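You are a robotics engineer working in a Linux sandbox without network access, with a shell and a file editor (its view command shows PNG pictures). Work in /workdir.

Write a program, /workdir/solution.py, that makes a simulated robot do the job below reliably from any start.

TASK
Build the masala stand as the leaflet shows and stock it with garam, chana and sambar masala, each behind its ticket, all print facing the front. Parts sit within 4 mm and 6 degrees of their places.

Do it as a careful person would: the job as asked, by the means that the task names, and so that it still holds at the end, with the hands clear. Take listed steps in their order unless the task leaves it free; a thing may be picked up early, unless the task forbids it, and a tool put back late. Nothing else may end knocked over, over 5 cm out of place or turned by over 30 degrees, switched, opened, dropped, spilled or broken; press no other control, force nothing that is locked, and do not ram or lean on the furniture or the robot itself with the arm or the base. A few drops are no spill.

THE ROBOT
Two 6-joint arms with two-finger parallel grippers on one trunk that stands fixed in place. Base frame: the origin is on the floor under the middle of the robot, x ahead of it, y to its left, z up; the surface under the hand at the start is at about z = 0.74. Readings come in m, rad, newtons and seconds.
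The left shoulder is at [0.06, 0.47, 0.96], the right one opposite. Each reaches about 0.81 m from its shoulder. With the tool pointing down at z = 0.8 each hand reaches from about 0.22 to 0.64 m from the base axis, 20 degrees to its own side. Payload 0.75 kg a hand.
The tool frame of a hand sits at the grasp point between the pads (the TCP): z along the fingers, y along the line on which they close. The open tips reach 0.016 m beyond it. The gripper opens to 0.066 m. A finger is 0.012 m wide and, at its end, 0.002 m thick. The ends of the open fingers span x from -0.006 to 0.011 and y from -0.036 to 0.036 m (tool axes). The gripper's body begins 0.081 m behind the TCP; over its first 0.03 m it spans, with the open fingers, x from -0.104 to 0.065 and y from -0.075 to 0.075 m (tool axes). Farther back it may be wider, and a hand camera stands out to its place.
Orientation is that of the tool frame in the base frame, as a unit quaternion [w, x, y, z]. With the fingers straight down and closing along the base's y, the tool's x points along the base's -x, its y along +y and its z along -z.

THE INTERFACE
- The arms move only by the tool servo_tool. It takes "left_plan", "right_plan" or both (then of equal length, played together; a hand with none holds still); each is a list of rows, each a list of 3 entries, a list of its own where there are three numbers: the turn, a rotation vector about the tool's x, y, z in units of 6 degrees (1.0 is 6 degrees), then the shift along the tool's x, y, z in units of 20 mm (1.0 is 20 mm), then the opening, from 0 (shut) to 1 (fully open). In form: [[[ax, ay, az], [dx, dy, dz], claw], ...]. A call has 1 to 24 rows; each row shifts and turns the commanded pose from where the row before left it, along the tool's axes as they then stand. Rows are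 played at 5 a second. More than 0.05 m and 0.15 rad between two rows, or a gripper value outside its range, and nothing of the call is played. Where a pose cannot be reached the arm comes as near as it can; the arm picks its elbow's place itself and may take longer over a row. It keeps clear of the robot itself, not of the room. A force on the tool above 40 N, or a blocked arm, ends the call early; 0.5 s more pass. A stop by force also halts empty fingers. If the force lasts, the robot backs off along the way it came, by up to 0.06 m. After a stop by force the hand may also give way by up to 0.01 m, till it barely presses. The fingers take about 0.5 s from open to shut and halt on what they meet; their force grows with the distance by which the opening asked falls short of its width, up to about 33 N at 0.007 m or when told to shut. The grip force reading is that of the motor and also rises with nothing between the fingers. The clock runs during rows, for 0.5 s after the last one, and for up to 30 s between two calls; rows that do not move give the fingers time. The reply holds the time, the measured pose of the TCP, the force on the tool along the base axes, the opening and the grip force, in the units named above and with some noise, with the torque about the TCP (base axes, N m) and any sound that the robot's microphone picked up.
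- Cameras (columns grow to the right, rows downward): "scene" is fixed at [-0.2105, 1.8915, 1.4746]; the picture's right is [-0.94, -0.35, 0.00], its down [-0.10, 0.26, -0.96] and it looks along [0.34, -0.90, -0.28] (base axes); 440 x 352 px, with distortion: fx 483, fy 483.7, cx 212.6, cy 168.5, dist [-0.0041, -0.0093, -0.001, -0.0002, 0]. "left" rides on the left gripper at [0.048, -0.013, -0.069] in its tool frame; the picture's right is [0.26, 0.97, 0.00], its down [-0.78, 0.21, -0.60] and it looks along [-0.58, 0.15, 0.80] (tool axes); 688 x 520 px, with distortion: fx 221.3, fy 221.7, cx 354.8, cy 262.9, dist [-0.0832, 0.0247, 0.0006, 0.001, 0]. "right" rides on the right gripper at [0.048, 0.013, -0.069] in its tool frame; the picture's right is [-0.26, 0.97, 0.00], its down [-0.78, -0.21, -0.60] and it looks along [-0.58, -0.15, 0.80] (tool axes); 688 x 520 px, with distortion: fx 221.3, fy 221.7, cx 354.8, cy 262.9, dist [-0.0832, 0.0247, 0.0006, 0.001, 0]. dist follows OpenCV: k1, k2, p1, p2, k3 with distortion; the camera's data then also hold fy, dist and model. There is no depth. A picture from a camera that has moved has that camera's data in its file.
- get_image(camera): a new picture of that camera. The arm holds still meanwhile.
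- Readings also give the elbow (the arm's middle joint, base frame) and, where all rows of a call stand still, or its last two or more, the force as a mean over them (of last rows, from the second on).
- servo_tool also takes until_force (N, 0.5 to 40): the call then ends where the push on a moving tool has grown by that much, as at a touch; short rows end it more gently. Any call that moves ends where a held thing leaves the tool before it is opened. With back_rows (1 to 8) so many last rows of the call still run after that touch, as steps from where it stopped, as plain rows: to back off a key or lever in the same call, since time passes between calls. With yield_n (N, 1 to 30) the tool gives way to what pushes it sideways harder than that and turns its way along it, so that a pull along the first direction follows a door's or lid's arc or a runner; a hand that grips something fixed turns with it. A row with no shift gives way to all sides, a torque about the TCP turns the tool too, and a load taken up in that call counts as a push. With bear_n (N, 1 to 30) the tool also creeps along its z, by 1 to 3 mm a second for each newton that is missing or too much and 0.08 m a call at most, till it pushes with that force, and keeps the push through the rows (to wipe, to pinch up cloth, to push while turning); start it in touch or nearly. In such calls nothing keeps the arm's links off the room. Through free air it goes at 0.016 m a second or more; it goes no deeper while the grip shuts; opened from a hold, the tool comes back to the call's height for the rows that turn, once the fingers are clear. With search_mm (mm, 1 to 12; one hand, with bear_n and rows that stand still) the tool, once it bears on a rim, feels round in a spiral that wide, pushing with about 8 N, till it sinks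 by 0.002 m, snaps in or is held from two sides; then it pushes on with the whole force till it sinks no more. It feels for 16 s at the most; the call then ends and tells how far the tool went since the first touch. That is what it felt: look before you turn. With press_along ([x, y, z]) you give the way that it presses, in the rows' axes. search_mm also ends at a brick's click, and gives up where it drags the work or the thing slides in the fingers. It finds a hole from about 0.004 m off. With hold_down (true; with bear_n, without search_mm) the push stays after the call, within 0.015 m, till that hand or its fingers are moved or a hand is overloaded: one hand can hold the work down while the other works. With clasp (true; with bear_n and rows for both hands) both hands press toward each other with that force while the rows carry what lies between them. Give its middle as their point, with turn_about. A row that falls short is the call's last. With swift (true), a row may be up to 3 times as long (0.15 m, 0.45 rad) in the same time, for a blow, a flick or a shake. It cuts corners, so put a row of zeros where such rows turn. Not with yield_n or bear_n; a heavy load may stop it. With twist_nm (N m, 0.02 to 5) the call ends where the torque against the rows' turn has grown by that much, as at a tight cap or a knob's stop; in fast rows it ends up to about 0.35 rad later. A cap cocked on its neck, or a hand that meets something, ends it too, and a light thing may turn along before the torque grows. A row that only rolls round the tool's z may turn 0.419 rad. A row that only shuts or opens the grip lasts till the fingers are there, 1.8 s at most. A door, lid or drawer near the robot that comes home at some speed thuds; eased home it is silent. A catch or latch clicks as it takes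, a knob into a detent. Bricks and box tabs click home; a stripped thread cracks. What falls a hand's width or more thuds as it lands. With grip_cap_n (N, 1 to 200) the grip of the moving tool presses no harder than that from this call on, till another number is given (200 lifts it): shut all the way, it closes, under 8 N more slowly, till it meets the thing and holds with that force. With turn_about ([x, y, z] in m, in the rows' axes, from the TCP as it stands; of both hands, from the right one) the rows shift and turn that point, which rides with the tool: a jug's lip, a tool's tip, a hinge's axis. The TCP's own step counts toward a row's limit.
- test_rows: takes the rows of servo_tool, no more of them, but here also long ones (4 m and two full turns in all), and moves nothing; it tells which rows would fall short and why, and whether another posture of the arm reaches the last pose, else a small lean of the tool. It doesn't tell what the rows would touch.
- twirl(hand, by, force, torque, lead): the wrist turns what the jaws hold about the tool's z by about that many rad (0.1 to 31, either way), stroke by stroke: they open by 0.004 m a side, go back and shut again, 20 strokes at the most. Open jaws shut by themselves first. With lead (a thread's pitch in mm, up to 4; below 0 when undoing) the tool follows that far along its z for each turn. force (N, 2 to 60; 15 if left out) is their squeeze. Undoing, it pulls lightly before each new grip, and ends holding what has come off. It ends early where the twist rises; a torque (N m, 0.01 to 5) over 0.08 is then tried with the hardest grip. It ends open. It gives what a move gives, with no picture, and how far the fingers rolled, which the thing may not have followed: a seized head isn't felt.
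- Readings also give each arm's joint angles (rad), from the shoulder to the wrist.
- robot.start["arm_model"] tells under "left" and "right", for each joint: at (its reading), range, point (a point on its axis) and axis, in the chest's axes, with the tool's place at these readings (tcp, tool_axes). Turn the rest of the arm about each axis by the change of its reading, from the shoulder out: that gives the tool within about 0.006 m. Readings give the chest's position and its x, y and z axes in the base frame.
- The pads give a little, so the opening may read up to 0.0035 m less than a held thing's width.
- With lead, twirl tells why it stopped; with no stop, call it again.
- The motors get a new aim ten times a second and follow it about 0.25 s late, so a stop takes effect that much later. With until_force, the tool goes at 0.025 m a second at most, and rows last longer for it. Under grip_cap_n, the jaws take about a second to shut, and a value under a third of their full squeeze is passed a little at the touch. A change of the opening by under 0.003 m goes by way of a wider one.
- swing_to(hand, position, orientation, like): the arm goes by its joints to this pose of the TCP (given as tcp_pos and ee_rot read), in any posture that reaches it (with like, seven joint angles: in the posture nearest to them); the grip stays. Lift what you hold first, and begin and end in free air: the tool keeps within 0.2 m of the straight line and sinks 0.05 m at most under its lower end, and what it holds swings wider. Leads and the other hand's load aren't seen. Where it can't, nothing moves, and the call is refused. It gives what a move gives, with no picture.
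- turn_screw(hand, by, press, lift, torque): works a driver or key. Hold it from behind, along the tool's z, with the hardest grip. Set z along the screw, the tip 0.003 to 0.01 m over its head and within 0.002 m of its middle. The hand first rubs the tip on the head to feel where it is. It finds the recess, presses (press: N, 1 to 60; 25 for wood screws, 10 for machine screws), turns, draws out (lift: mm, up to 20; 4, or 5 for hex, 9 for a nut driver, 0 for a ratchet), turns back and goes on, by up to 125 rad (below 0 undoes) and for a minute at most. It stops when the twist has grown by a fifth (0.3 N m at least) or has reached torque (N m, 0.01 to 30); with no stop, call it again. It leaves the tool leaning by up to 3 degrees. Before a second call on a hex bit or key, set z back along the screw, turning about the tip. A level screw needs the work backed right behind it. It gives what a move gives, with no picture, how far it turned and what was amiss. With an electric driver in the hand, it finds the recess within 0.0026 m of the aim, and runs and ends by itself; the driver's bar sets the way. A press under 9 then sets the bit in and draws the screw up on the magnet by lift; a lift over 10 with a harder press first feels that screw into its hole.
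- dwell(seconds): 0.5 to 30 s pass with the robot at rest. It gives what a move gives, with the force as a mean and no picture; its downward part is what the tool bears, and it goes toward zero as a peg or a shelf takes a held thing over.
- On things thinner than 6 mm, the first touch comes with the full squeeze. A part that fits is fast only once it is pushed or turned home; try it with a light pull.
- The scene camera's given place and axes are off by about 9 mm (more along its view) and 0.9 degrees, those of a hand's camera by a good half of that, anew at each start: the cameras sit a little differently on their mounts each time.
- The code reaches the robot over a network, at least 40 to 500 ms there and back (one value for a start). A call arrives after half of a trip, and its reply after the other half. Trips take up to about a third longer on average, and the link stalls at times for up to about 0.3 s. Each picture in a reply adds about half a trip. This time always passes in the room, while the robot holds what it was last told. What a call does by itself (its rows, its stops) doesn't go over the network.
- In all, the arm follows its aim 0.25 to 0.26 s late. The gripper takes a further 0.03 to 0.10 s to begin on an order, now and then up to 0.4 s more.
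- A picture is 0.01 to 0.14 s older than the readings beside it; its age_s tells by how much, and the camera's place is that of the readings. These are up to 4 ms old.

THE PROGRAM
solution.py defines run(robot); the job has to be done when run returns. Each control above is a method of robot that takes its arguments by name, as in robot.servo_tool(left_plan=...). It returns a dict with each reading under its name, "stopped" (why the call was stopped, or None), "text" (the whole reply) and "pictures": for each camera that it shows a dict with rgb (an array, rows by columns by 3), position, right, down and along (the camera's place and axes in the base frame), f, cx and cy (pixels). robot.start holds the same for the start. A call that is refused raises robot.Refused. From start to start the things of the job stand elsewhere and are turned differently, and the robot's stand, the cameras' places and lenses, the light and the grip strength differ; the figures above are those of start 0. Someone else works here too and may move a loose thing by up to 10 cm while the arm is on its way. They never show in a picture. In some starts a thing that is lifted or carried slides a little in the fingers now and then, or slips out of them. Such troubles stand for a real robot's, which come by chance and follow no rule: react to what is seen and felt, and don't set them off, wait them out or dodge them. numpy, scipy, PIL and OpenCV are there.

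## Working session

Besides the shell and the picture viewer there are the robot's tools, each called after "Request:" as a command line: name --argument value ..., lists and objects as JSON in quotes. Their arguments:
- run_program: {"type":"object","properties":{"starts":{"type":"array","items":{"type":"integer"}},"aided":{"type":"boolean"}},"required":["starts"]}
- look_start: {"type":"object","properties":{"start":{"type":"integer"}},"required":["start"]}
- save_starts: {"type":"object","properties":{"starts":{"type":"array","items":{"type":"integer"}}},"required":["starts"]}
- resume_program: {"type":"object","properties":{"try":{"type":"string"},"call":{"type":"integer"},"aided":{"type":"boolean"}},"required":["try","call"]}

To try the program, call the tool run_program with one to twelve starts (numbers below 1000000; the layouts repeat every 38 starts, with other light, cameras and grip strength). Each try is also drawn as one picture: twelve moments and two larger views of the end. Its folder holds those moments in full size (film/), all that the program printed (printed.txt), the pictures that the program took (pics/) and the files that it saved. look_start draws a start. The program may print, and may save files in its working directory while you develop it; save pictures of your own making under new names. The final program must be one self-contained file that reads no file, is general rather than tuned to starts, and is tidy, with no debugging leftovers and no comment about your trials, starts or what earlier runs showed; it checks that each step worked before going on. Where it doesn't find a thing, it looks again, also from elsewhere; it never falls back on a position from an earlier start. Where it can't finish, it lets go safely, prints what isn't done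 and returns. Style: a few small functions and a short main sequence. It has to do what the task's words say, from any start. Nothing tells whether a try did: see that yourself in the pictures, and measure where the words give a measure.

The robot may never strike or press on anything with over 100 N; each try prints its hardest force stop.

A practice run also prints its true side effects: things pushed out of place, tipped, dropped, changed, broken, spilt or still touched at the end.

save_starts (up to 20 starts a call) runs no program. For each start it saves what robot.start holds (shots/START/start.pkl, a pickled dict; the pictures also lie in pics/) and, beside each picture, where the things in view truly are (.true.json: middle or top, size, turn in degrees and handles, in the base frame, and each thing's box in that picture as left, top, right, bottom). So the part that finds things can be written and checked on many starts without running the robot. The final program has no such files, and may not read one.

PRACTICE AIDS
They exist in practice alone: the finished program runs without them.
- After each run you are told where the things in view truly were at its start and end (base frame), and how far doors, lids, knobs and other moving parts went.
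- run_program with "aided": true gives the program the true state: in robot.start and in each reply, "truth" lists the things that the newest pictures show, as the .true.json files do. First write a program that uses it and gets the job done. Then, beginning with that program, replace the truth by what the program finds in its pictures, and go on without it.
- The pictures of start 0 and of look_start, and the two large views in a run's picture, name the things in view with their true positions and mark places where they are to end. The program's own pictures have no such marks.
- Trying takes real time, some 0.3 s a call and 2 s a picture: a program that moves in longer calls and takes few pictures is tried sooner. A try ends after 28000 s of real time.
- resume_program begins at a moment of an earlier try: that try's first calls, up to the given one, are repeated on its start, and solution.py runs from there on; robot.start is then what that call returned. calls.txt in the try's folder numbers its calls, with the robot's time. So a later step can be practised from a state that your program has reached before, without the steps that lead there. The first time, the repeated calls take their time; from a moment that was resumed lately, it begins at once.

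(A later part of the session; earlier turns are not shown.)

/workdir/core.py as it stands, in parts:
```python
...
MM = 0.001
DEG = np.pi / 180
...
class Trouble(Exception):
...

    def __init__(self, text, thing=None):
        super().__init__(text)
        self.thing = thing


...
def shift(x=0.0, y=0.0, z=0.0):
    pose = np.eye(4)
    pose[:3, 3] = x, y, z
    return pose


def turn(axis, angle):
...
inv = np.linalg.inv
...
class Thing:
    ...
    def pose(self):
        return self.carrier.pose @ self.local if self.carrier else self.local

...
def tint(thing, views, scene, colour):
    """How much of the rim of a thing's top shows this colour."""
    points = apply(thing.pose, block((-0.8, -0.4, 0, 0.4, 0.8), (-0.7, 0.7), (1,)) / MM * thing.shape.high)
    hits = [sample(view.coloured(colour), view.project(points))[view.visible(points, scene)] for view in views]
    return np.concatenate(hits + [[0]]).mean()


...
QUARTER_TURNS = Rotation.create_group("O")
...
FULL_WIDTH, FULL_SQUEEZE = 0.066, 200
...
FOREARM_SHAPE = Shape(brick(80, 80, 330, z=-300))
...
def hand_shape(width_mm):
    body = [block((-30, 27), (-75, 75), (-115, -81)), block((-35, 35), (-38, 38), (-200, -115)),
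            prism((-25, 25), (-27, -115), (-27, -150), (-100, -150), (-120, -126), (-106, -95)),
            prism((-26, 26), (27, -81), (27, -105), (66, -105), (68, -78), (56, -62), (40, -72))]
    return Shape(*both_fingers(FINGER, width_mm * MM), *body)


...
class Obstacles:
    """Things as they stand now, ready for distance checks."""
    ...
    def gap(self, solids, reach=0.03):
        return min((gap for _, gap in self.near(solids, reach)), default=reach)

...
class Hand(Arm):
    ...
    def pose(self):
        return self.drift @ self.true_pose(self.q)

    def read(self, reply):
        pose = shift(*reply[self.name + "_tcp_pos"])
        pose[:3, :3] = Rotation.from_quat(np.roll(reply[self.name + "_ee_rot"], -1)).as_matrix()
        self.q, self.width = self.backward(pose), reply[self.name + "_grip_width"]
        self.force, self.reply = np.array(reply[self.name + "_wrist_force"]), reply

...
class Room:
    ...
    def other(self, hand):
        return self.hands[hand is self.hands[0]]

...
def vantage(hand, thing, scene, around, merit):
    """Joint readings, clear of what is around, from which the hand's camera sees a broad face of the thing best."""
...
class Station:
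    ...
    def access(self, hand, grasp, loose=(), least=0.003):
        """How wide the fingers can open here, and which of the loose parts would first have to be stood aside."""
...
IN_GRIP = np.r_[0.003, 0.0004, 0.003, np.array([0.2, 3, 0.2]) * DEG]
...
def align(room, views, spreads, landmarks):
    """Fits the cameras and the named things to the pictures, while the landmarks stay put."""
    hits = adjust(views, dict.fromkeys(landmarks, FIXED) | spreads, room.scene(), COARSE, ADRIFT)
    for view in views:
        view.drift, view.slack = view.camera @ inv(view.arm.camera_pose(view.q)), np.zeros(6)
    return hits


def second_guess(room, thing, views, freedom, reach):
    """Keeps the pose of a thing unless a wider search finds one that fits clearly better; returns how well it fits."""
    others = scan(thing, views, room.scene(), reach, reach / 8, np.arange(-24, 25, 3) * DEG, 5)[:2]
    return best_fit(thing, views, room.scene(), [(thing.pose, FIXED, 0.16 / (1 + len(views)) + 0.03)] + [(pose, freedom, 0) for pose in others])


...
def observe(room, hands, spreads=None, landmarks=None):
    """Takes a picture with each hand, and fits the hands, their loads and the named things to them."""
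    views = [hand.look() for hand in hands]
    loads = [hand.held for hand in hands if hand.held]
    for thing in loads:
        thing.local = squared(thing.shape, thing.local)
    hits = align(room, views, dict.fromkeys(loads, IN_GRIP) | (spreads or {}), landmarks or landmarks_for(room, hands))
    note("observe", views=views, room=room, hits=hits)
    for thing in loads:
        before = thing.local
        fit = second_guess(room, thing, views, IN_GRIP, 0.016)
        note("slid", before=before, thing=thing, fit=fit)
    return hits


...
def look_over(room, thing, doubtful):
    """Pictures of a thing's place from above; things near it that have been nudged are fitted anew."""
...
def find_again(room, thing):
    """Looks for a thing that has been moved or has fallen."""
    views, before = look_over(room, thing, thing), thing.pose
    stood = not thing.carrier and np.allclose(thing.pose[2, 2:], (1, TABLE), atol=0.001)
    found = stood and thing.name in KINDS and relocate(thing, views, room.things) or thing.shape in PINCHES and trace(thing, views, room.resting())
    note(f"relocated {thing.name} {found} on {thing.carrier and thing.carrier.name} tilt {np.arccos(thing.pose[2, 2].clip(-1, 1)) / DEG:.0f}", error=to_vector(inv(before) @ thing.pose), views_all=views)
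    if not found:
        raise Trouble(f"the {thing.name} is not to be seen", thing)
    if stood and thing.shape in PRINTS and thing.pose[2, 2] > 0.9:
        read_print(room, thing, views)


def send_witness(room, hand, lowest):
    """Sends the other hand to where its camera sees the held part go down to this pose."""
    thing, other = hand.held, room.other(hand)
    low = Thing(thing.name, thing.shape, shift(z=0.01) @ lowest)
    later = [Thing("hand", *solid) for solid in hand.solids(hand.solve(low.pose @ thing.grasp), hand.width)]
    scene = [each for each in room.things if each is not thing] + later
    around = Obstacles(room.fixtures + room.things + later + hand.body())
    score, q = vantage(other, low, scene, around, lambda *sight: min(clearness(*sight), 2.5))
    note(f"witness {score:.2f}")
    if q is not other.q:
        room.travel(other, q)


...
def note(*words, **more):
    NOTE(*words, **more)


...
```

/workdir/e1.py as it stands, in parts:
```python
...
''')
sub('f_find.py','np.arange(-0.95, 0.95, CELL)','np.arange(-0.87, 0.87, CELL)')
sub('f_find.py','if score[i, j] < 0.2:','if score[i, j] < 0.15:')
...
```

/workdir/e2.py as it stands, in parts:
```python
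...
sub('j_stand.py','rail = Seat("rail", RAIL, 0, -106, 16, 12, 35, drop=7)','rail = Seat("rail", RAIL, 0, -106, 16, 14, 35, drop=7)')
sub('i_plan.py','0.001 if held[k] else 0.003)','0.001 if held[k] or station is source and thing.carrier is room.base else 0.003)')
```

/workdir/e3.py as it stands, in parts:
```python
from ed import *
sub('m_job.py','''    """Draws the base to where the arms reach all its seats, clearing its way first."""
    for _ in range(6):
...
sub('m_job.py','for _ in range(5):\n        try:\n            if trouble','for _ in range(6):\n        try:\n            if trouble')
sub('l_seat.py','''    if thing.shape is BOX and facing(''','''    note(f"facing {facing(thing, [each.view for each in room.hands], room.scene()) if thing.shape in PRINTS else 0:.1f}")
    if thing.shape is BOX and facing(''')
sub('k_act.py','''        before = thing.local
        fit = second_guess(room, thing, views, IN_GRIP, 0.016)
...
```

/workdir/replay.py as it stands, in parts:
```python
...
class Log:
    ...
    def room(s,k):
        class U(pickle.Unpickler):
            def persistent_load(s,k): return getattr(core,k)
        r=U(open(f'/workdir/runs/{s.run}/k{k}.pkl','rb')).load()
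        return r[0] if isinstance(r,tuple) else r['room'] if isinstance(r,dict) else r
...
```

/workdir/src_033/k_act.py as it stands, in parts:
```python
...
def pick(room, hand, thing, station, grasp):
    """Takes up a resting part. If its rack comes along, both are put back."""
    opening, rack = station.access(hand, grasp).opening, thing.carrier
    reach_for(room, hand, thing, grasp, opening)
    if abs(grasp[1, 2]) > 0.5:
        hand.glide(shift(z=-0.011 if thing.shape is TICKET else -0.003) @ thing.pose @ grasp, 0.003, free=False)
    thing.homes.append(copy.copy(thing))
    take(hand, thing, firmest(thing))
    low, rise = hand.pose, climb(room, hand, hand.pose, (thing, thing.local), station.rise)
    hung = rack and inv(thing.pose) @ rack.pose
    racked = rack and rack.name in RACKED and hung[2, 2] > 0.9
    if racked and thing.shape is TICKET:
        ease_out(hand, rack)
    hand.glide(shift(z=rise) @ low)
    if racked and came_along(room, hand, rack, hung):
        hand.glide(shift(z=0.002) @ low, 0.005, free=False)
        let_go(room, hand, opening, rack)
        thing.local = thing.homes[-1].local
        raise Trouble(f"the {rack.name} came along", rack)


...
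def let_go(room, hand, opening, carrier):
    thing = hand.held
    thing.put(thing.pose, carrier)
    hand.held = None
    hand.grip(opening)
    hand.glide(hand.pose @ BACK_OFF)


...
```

```bash
cd /workdir; ls -d runs/02[5-9]_* runs/03*_* | wc -l; for f in runs/02*/printed.txt runs/03*/printed.txt; do grep -A12 "slipped out" $f | grep "slipped out\|relocated" | cut -c1-110 | sed "s#^#$(dirname $f | cut -c6-) #"; done | head -50
```

```text
46
028_start19 548 TROUBLE the garam slipped out of the fingers || stopped in row 8 (left hand): the held thing left the tool
028_start19 564 relocated garam True -1.5 2.2 -0.0 | -0.0 0.0 -0.7 
028_start7 765 TROUBLE the garam slipped out of the fingers || 
028_start7 788 relocated garam False -0.0 0.0 0.0 | 0.0 -0.0 -0.0 
028_start7 809 relocated garam False -0.0 0.0 0.0 | 0.0 -0.0 -0.0 
028_start7 830 relocated garam False -0.0 0.0 0.0 | 0.0 -0.0 -0.0 
029_start74  76 TROUBLE the sign slipped out of the fingers || 
029_start74 105 relocated sign False 0.0 0.0 0.0 | -0.0 -0.0 -0.0 
029_start74 132 relocated sign False 0.0 0.0 0.0 | -0.0 -0.0 -0.0 
029_start74 159 relocated sign False 0.0 0.0 0.0 | -0.0 -0.0 -0.0 
029_start74 186 relocated sign False 0.0 0.0 0.0 | -0.0 -0.0 -0.0 
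029_start74 213 relocated sign False 0.0 0.0 0.0 | -0.0 -0.0 -0.0 
029_start74 240 relocated sign False 0.0 0.0 0.0 | -0.0 -0.0 -0.0 
030_start89 175 TROUBLE the divider slipped out of the fingers || stopped in row 7 (right hand): the held thing left the t
030_start89 204 relocated divider rack True 0.6 -1.1 -0.0 | 0.0 0.0 0.2 
030_start89 241 relocated divider rack False -0.0 0.0 0.0 | 0.0 0.0 0.0 
031_start106 485 TROUBLE the divider slipped out of the fingers
032_start163  97 TROUBLE the rail slipped out of the fingers || stopped in row 5 (right hand): the held thing left the tool
032_start163 127 relocated rail True on None tilt 0 1.7 -0.8 -36.9 | -0.6 -0.4 0.2 r:w0.0 F-1,-4,-1
033_start196 710 TROUBLE the garam slipped out of the fingers || stopped in row 7 (right hand): the held thing left the too
033_start196 731 relocated garam True on None tilt 0 49.7 1.0 -68.3 | 0.3 0.4 -2.4 r:w0.0 F-4,-0,-1
```

```bash
cd /workdir; cat > final.py <<'E'
"""src -> tidy single file (final_solution.py)"""
import glob,re,ast,collections
s=''.join(open(f).read().rstrip('\n')+'\n\n\n' for f in sorted(glob.glob('/workdir/src/[a-x]_*.py'))).rstrip('\n')+'\n'
s=re.sub(r'^ +note\(.*\n','',s,flags=re.M)
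def sub(a,b):
    global s
    assert s.count(a)==1,(a,s.count(a));s=s.replace(a,b)
sub('    hits = align(room, views, dict.fromkeys(loads','    align(room, views, dict.fromkeys(loads')
sub('''        before = thing.local
        fit = second_guess(room, thing, views, IN_GRIP, 0.016)
    return hits
''','''        second_guess(room, thing, views, IN_GRIP, 0.016)
''')
sub('views, before = look_over(room, thing, thing), thing.pose','views = look_over(room, thing, thing)')
sub('score, q = vantage(other','_, q = vantage(other')
open('/workdir/final_solution.py','w').write(s)
tree=ast.parse(s)
used=collections.Counter([n.id for n in ast.walk(tree) if isinstance(n,ast.Name) and isinstance(n.ctx,ast.Load)]+[n.attr for n in ast.walk(tree) if isinstance(n,ast.Attribute) and isinstance(n.ctx,ast.Load)])
for f in ast.walk(tree):
    if isinstance(f,(ast.FunctionDef,ast.ClassDef)) and not used[f.name] and f.name not in('run','__init__'): print('unused def',f.name)
    if isinstance(f,ast.Attribute) and isinstance(f.ctx,ast.Store) and not used[f.attr]: print('unused attr',f.attr)
    if isinstance(f,ast.FunctionDef):
        load={n.id for n in ast.walk(f) if isinstance(n,ast.Name) and isinstance(n.ctx,ast.Load)}
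        un=({n.id for n in ast.walk(f) if isinstance(n,ast.Name) and isinstance(n.ctx,ast.Store)}|{a.arg for a in f.args.args})-load-{'_'}
        if un: print('unused in',f.name,un)
for n in tree.body:
    if isinstance(n,ast.Assign):
        for m in ast.walk(n.targets[0]):
            if isinstance(m,ast.Name) and not used[m.id]: print('unused global',m.id)
    if isinstance(n,(ast.Import,ast.ImportFrom)):
        for a in n.names:
            if not used[a.asname or a.name]: print('unused import',a.name)
print(s.count('\n'),'lines; note:',s.count('note('),'long:',[i+1 for i,l in enumerate(s.split('\n')) if len(l)>150])
E
python final.py; grep -n "= observe\|return observe" src/*.py
```

```text
unused in let_go {'room'}
unused in joint_errors {'self'}
unused in within_limits {'self'}
unused in stance {'self'}
2210 lines; note: 0 long: [693, 839, 998, 1447, 1464, 1466]
```

```bash
cd /workdir; cat > t61.py <<'E'
import glob,re,sys
for f in sorted(glob.glob(f'runs/03[2-9]_*/printed.txt')):
    name='';m=[]
    for l in open(f):
        w=l.split()
        if len(w)<2: continue
        if w[1]=='plan':
            if m: print(f.split('/')[1][-3:],w[0],name,plan,' / '.join(m),'->',l[l.find('('):].strip()[:22])
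            name=w[3];m=[];plan=re.findall(r'\(.*?\)',l)[1:2]
        if w[1]=='meet': m.append(' '.join(f'{float(x):.0f}' for x in w[2:5]))
        if w[1]=='TROUBLE' and m: m.append('TROUBLE')
E
python t61.py | cut -c1-150 | head -80
```

```text
156 310 divider ['(62,97,10,camup)'] -2 -0 0 / 1 -2 -0 / -0 -1 1 -> (63,92,10,camup)
156 731 sambar ['(22,95,60,camdn)'] 2 -2 0 / 1 1 3 / -1 0 1 -> (22,95,60,camdn)
156 830 garam ['(-22,95,28,camdn)'] 2 3 1 / 0 -1 1 / -0 -0 -0 -> (-20,93,28,camdn)
156 923 post ['(0,172,28,camdn)'] -2 0 0 / 1 -1 -1 / -1 0 -0 -> (-0,176,28,camdn)
161 211 divider ['(35,86,75,camup)'] -4 -3 7 / 1 1 -3 / 1 0 0 -> (35,86,75,camup) (62,9
161 229 divider ['(62,97,28,camdn)'] 3 1 4 / -1 1 4 / 0 -1 3 -> (62,93,28,camdn)
161 796 garam ['(22,95,28,camdn)'] -1 -1 0 / 1 -0 -2 / -1 0 1 -> (21,98,27,camdn)
161 892 chana ['(-22,95,0,camup)'] -0 -1 1 / 0 -1 -1 / 1 -0 -1 -> (-21,101,0,camup)
161 948 sambar ['(-22,95,10,camup)'] -0 2 1 / -1 1 0 / -0 1 0 -> (-23,93,10,camup)
163 321 divider ['(62,97,45,camup)'] 4 1 3 / -2 1 2 / 0 1 2 -> (60,94,45,camup)
166 200 divider ['(62,97,40,camdn)'] 2 1 2 / 2 0 -1 / 1 -1 0 -> (63,95,40,camdn)
166 807 sambar ['(-25,60,90,camup)'] -6 0 -2 / -0 3 1 / -2 1 0 -> (-26,57,90,camup) (0,9
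166 824 sambar ['(0,95,10,camdn)'] -1 -1 4 / 1 -1 3 / -2 0 5 -> (6,88,9,camdn)
166 952 garam ['(-22,95,28,camdn)'] 3 -0 0 / -0 1 1 / 1 1 1 -> (-20,87,29,camdn)
166 1006 post ['(0,172,45,camdn)'] 1 1 0 / 4 -1 2 / 2 -1 1 -> (1,166,46,camdn)
169 265 divider ['(-35,60,75,camup)'] -2 2 7 / -2 -2 2 / -0 -1 0 -> (-35,60,75,camup) (62,
169 283 divider ['(62,97,45,camdn)'] 3 -5 -1 / 1 -1 2 / 2 -1 3 -> (62,93,45,camdn)
169 346 divider ['(-35,60,75,camup)'] -2 0 5 / -5 2 3 / -6 2 3 -> (-33,57,75,camup) (35,
169 364 divider ['(35,86,28,camdn)'] -1 -4 -4 / 2 1 2 / 1 -1 1 -> (35,84,28,camdn)
169 422 divider ['(62,97,40,camdn)'] 6 -0 -0 / 0 -1 -2 / -1 -0 0 -> (64,97,40,camdn)
169 561 garam ['(19,12,60,camup)'] -4 -1 -0 / -5 -1 -0 / -3 -0 3 -> (17,2,61,camup) (-19,1
169 579 garam ['(-19,12,75,camup)'] -5 -0 -2 / -1 2 -5 / 1 2 -3 -> (-22,13,75,camup) (0,3
169 596 garam ['(0,32,20,camdn)'] -0 -2 1 / 1 0 -1 / -0 1 0 -> (-3,31,20,camdn)
169 650 chana ['(19,12,90,camup)'] -0 -0 2 / -2 -1 -3 / -4 -0 -3 -> (21,4,90,camup) (-19,1
169 668 chana ['(-19,12,60,camup)'] -3 -1 -1 / -2 1 -4 / -0 1 -1 -> (-20,12,60,camup) (0,3
169 686 chana ['(0,32,28,camdn)'] 2 -0 4 / -1 -1 1 / -0 0 3 -> (-4,28,28,camdn)
169 992 sambar ['(22,95,35,camdn)'] 5 -2 1 / 6 -2 2 / 1 -1 -0 -> (22,90,36,camdn)
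169 1050 garam ['(22,95,45,camup)'] -1 2 -3 / -3 1 1 / -3 2 1 -> (22,97,44,camup)
169 1143 chana ['(22,95,40,camdn)'] -0 -1 3 / -0 -2 -1 / 1 -0 0 -> (23,99,40,camdn)
169 1205 sambar ['(22,95,45,camup)'] -4 3 -2 / -2 3 1 / -1 2 1 -> (22,95,45,camup)
174 313 divider ['(62,97,0,camdn)'] 2 -0 -3 / 4 -1 -1 / 2 -0 0 -> (59,97,0,camup)
174 837 sambar ['(22,95,60,camup)'] -2 1 -3 / -1 2 1 / -0 2 0 -> (23,94,60,camup)
174 924 garam ['(-22,95,60,camup)'] 1 -0 -4 / -0 -1 2 / -2 -1 3 -> (-20,88,60,camup)
174 1023 post ['(0,172,28,camdn)'] -1 1 2 / -1 -1 -2 / 1 -0 2 -> (2,168,28,camdn)
177 195 divider ['(-35,60,75,camup)'] -7 1 9 / -2 -0 0 / 0 -1 1 -> (-32,55,76,camup) (62,
177 214 divider ['(62,97,40,camdn)'] 1 1 -2 / -0 -1 2 / 0 1 1 -> (63,96,40,camdn)
177 496 garam ['(-19,12,90,camup)'] -1 -1 1 / -2 0 -2 / 1 0 -2 -> (-23,12,90,camup) (0,3
177 513 garam ['(0,32,35,camdn)'] 2 -1 2 / 2 3 -3 / -0 1 1 -> (1,30,35,camdn)
177 700 chana ['(22,95,40,camdn)'] -4 -1 -1 / -3 -1 -2 / -0 -1 -3 -> (24,102,41,camdn)
177 804 garam ['(22,95,28,camdn)'] 4 1 1 / -1 1 1 / 1 1 2 -> (22,90,29,camdn)
177 860 chana ['(22,95,28,camdn)'] 3 1 -0 / -0 1 0 / 1 0 1 -> (22,94,28,camdn)
177 918 sambar ['(-22,95,0,camup)'] 3 -1 -5 / 2 -1 -0 / 1 -0 0 -> (-21,96,0,camdn)
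177 974 garam ['(25,60,90,camup)'] -5 1 3 / -1 -0 2 / -3 0 2 -> (26,56,91,camup) (0,95
177 992 garam ['(0,95,20,camdn)'] -2 2 3 / 1 -1 1 / 0 -0 -4 -> (-0,93,20,camdn)
177 1049 chana ['(22,95,60,camup)'] 4 -2 -3 / 2 0 1 / -0 1 2 -> (20,97,60,camup)
177 1143 sambar ['(22,95,35,camdn)'] 7 -2 -4 / 0 0 2 / -1 0 1 -> (22,94,36,camdn)
180 449 divider ['(-35,60,60,camdn)'] 1 -2 6 / 2 1 3 / 1 1 2 -> (-34,58,60,camdn)
180 598 divider ['(62,97,90,camup)'] -5 2 0 / 0 -1 -0 / -1 0 -1 -> (65,92,90,camup) (35,8
180 616 divider ['(35,86,0,camup)'] 1 -0 3 / 2 0 -1 / 2 0 -1 -> (38,87,1,camup)
180 752 rail ['(-45,16,60,camup)'] -2 -1 6 / -1 -1 0 / 0 -0 0 -> (-46,15,60,camup) (0,1
180 769 rail ['(0,16,20,camdn)'] -1 -4 8 / 1 -1 -2 / 0 -1 -0 -> (1,16,20,camdn)
180 822 garam ['(16,32,28,camup)'] -1 -1 4 / -2 -1 0 / -1 1 2 -> (16,22,29,camup)
180 879 chana ['(16,32,20,camup)'] 0 2 -1 / -2 -2 -0 / 0 -1 -1 -> (16,24,21,camup)
180 1087 garam ['(-25,60,90,camup)'] -6 -1 2 / -0 -1 0 / 2 0 0 -> (-26,59,90,camup) (0,9
180 1105 garam ['(0,95,35,camdn)'] -0 2 -2 / -1 2 -3 / -1 1 -1 -> (-0,97,35,camdn)
180 1189 chana ['(22,95,28,camdn)'] 1 2 -0 / -1 2 -0 / 0 1 0 -> (23,91,27,camdn)
180 1377 chana ['(-22,95,60,camup)'] -4 2 -2 / 3 -1 1 / 1 -0 1 -> (-25,93,60,camup) (25,
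180 1395 chana ['(25,60,90,camup)'] 1 2 -5 / -3 1 -0 / -3 -1 0 -> (26,50,91,camup) (0,95
180 1413 chana ['(0,95,0,camup)'] -0 -1 3 / 3 2 1 / 1 -0 4 -> (1,92,0,camdn)
180 1473 sambar ['(-22,95,10,camup)'] -1 0 -2 / -0 -1 3 / 1 0 0 -> (-23,91,10,camup)
185 758 sambar ['(22,95,52,camdn)'] 6 2 4 / 3 2 0 / 1 1 -1 -> (22,90,53,camdn)
185 846 garam ['(-22,95,28,camdn)'] 4 -1 2 / 2 -0 -1 / -0 -0 0 -> (-20,94,28,camdn)
185 947 post ['(0,172,40,camdn)'] 1 -1 4 / 3 -2 -2 / 1 -1 0 -> (-1,170,40,camdn)
190 305 divider ['(62,97,10,camdn)'] 0 1 5 / 4 -0 -3 / 4 0 -3 -> (62,91,9,camdn)
190 751 sambar ['(-22,95,0,camup)'] 2 -1 13 / 1 -0 2 / 3 1 -1 -> (-16,94,1,camup)
190 904 sambar ['(-22,95,10,camup)'] -6 1 -5 / 3 -6 -11 / 1 0 4 -> (-19,101,9,camup)
196 801 chana ['(-22,15,90,camup)'] -6 1 6 / -3 -0 -1 / -3 1 1 -> (-18,2,91,camup) (0,95
196 823 chana ['(0,95,40,camup)'] -1 4 4 / -10 -3 -2 / -9 -9 -2 -> (-9,89,39,camup)
196 892 sambar ['(22,95,45,camup)'] -3 -0 -4 / -0 -2 -1 / -1 -1 1 -> (22,100,44,camup)
200 334 divider ['(35,86,60,camdn)'] 5 -0 5 / -0 0 -1 / -1 -1 -1 -> (34,87,60,camdn)
200 861 chana ['(25,60,90,camup)'] -2 3 1 / 2 2 -2 / 2 1 1 -> (26,61,91,camup) (0,95
200 879 chana ['(0,95,45,camup)'] -3 0 -3 / 1 2 2 / 2 1 2 -> (1,99,45,camup)
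200 943 sambar ['(22,95,60,camup)'] -0 1 -2 / -3 1 2 / -2 0 2 -> (23,92,60,camup)
200 1002 post ['(0,172,45,camdn)'] 0 -1 3 / 0 -0 0 / 1 -0 2 -> (1,174,45,camdn)
202 286 divider ['(62,97,0,camdn)'] 0 2 2 / -0 1 1 / -3 1 3 -> (62,93,1,camup)
202 346 divider ['(62,97,10,camup)'] 1 -3 -0 / 3 -2 -3 / 2 1 -1 -> (58,96,10,camup)
202 894 garam ['(22,95,0,camdn)'] 1 -0 8 / 1 -1 -0 / 0 -1 1 -> (21,100,0,camup)
202 999 post ['(0,172,28,camdn)'] -4 -2 2 / 1 0 -2 / 1 0 -0 -> (0,170,28,camdn)
```

```bash
cd /workdir; sed -n '693p;839p;998p;1447p;1464p;1466p' final_solution.py; python - <<'E'
from ed import *
sub('k_act.py','let_go(room, hand,','let_go(hand,',0)
sub('l_seat.py','let_go(room, hand,','let_go(hand,',0)
sub('m_job.py','let_go(room, hand,','let_go(hand,',0)
s=open('src/a_geometry.py').read()
open('src/a_geometry.py','w').write('''"""Builds the masala stand and stocks it.

The hand cameras find every thing by fitting its known shape to the pictures, which also tells the arms' errors.
The base is drawn within reach. Then each part is picked, passed between the hands if need be, set into its seat and checked.
"""
'''+s)
E
```

```text
    alone = Obstacles(others).gap([(thing.shape, thing.pose)]) > -0.002 and cdist([thing.pose[:3, 3]], [other.pose[:3, 3] for other in others]).min() > 0.015
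        turns[::2] = Rotation.from_rotvec(np.outer(np.random.rand(len(starts) // 2), (0, 0, 7))) * QUARTER_TURNS[np.random.randint(24, size=len(starts) // 2)]
        return [(hand_shape(2 * round(min(width, FULL_WIDTH) / MM / 2)), tool), (FOREARM_SHAPE, wrist)] + ([(load[0], tool @ load[1])] if load else [])
            known[station, side, k] = station.access(room.hands[side], grasps[k], loose, 0.001 if held[k] or station is source and thing.carrier is room.base else 0.003)
        for cost, pivot, degrees, draw in ((0, -0.04, full, 0.02), (0.5, -0.04, full, 0), (1, 0, full, 0), (2, -0.04, 15, 0.06), (3, -0.04, 18, 0.015)):
            way = [shift(*corner[:3, 0] * draw * part) @ middle @ turn(2, -side * degrees * DEG * part) @ inv(middle) for part in np.linspace(0, 1, 5)]
```

```bash
cd /workdir; python - <<'E'
from ed import *
sub('f_find.py','''    alone = Obstacles(others).gap([(thing.shape, thing.pose)]) > -0.002 and cdist([thing.pose[:3, 3]], [other.pose[:3, 3] for other in others]).min() > 0.015
    return fit * (fit > 0.6 and alone and tint(''','''    overlaps = Obstacles(others).gap([(thing.shape, thing.pose)]) < -0.002
    repeats = any(np.linalg.norm((other.pose - thing.pose)[:3, 3]) < 0.015 for other in others)
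    return fit * (fit > 0.6 and not overlaps and not repeats and tint(''')
sub('f_trace.py','''        turns[::2] = Rotation.from_rotvec(np.outer(np.random.rand(len(starts) // 2), (0, 0, 7))) * QUARTER_TURNS[np.random.randint(24, size=len(starts) // 2)]
''','''        yaws = Rotation.from_rotvec(np.outer(np.random.rand(len(starts) // 2), (0, 0, 7)))
        turns[::2] = yaws * QUARTER_TURNS[np.random.randint(24, size=len(yaws))]
''')
sub('g_hand.py','''        return [(hand_shape(2 * round(min(width, FULL_WIDTH) / MM / 2)), tool), (FOREARM_SHAPE, wrist)] + ([(load[0], tool @ load[1])] if load else [])
''','''        own = [(hand_shape(2 * round(min(width, FULL_WIDTH) / MM / 2)), tool), (FOREARM_SHAPE, wrist)]
        return own + [(load[0], tool @ load[1])] if load else own
''')
sub('i_plan.py','''            known[station, side, k] = station.access(room.hands[side], grasps[k], loose, 0.001 if held[k] or station is source and thing.carrier is room.base else 0.003)
''','''            no_choice = held[k] or station is source and thing.carrier is room.base
            known[station, side, k] = station.access(room.hands[side], grasps[k], loose, 0.001 if no_choice else 0.003)
''')
sub('i_plan.py','''        for cost, pivot, degrees, draw in ((0, -0.04, full, 0.02), (0.5, -0.04, full, 0), (1, 0, full, 0), (2, -0.04, 15, 0.06), (3, -0.04, 18, 0.015)):
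            middle = turn(2, end) @ shift(pivot)
            way = [shift(*corner[:3, 0] * draw * part) @ middle @ turn(2, -side * degrees * DEG * part) @ inv(middle) for part in np.linspace(0, 1, 5)]
''','''        for cost, pivot, degrees, draw in ((0, -40, full, 20), (0.5, -40, full, 0), (1, 0, full, 0), (2, -40, 15, 60), (3, -40, 18, 15)):
            middle, move = turn(2, end) @ shift(pivot * MM), corner[:3, 0] * draw * MM
            way = [shift(*move * part) @ middle @ turn(2, -side * degrees * DEG * part) @ inv(middle) for part in np.linspace(0, 1, 5)]
''')
E
sh mk.sh; python final.py; rm -rf src_035; cp -r src src_035; OMP_NUM_THREADS=1 timeout 100 python t31.py 36 | cut -c1-300; mkdir -p bg; cp core.py dv.py fake.py t31.py bg/; (cd bg; OMP_NUM_THREADS=1 nohup nice -n 19 python t31.py $(seq 0 37) > ../t31_all.txt 2>&1 &) ; sleep 45; cat t31_all.txt | cut -c1-200
```

```text
unused in lay_down {'room'}
unused in joint_errors {'self'}
unused in within_limits {'self'}
unused in stance {'self'}
2219 lines; note: 0 long: []
36 0.701 r r 0.577 |D r r r r |R r |G r w0.38 r w0.43 r w0.23 r l lr l l (inf) [swung] lr l lr (inf) [swung] lr |P r r w0.50 |S r 45s
0 0.721 r l r 0.554 |D r r rl r |R l |G r w0.48 r w0.59 r w0.40 l l l l r lr w0.96 r l lr |P r r w0.08 |S r 31s
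```

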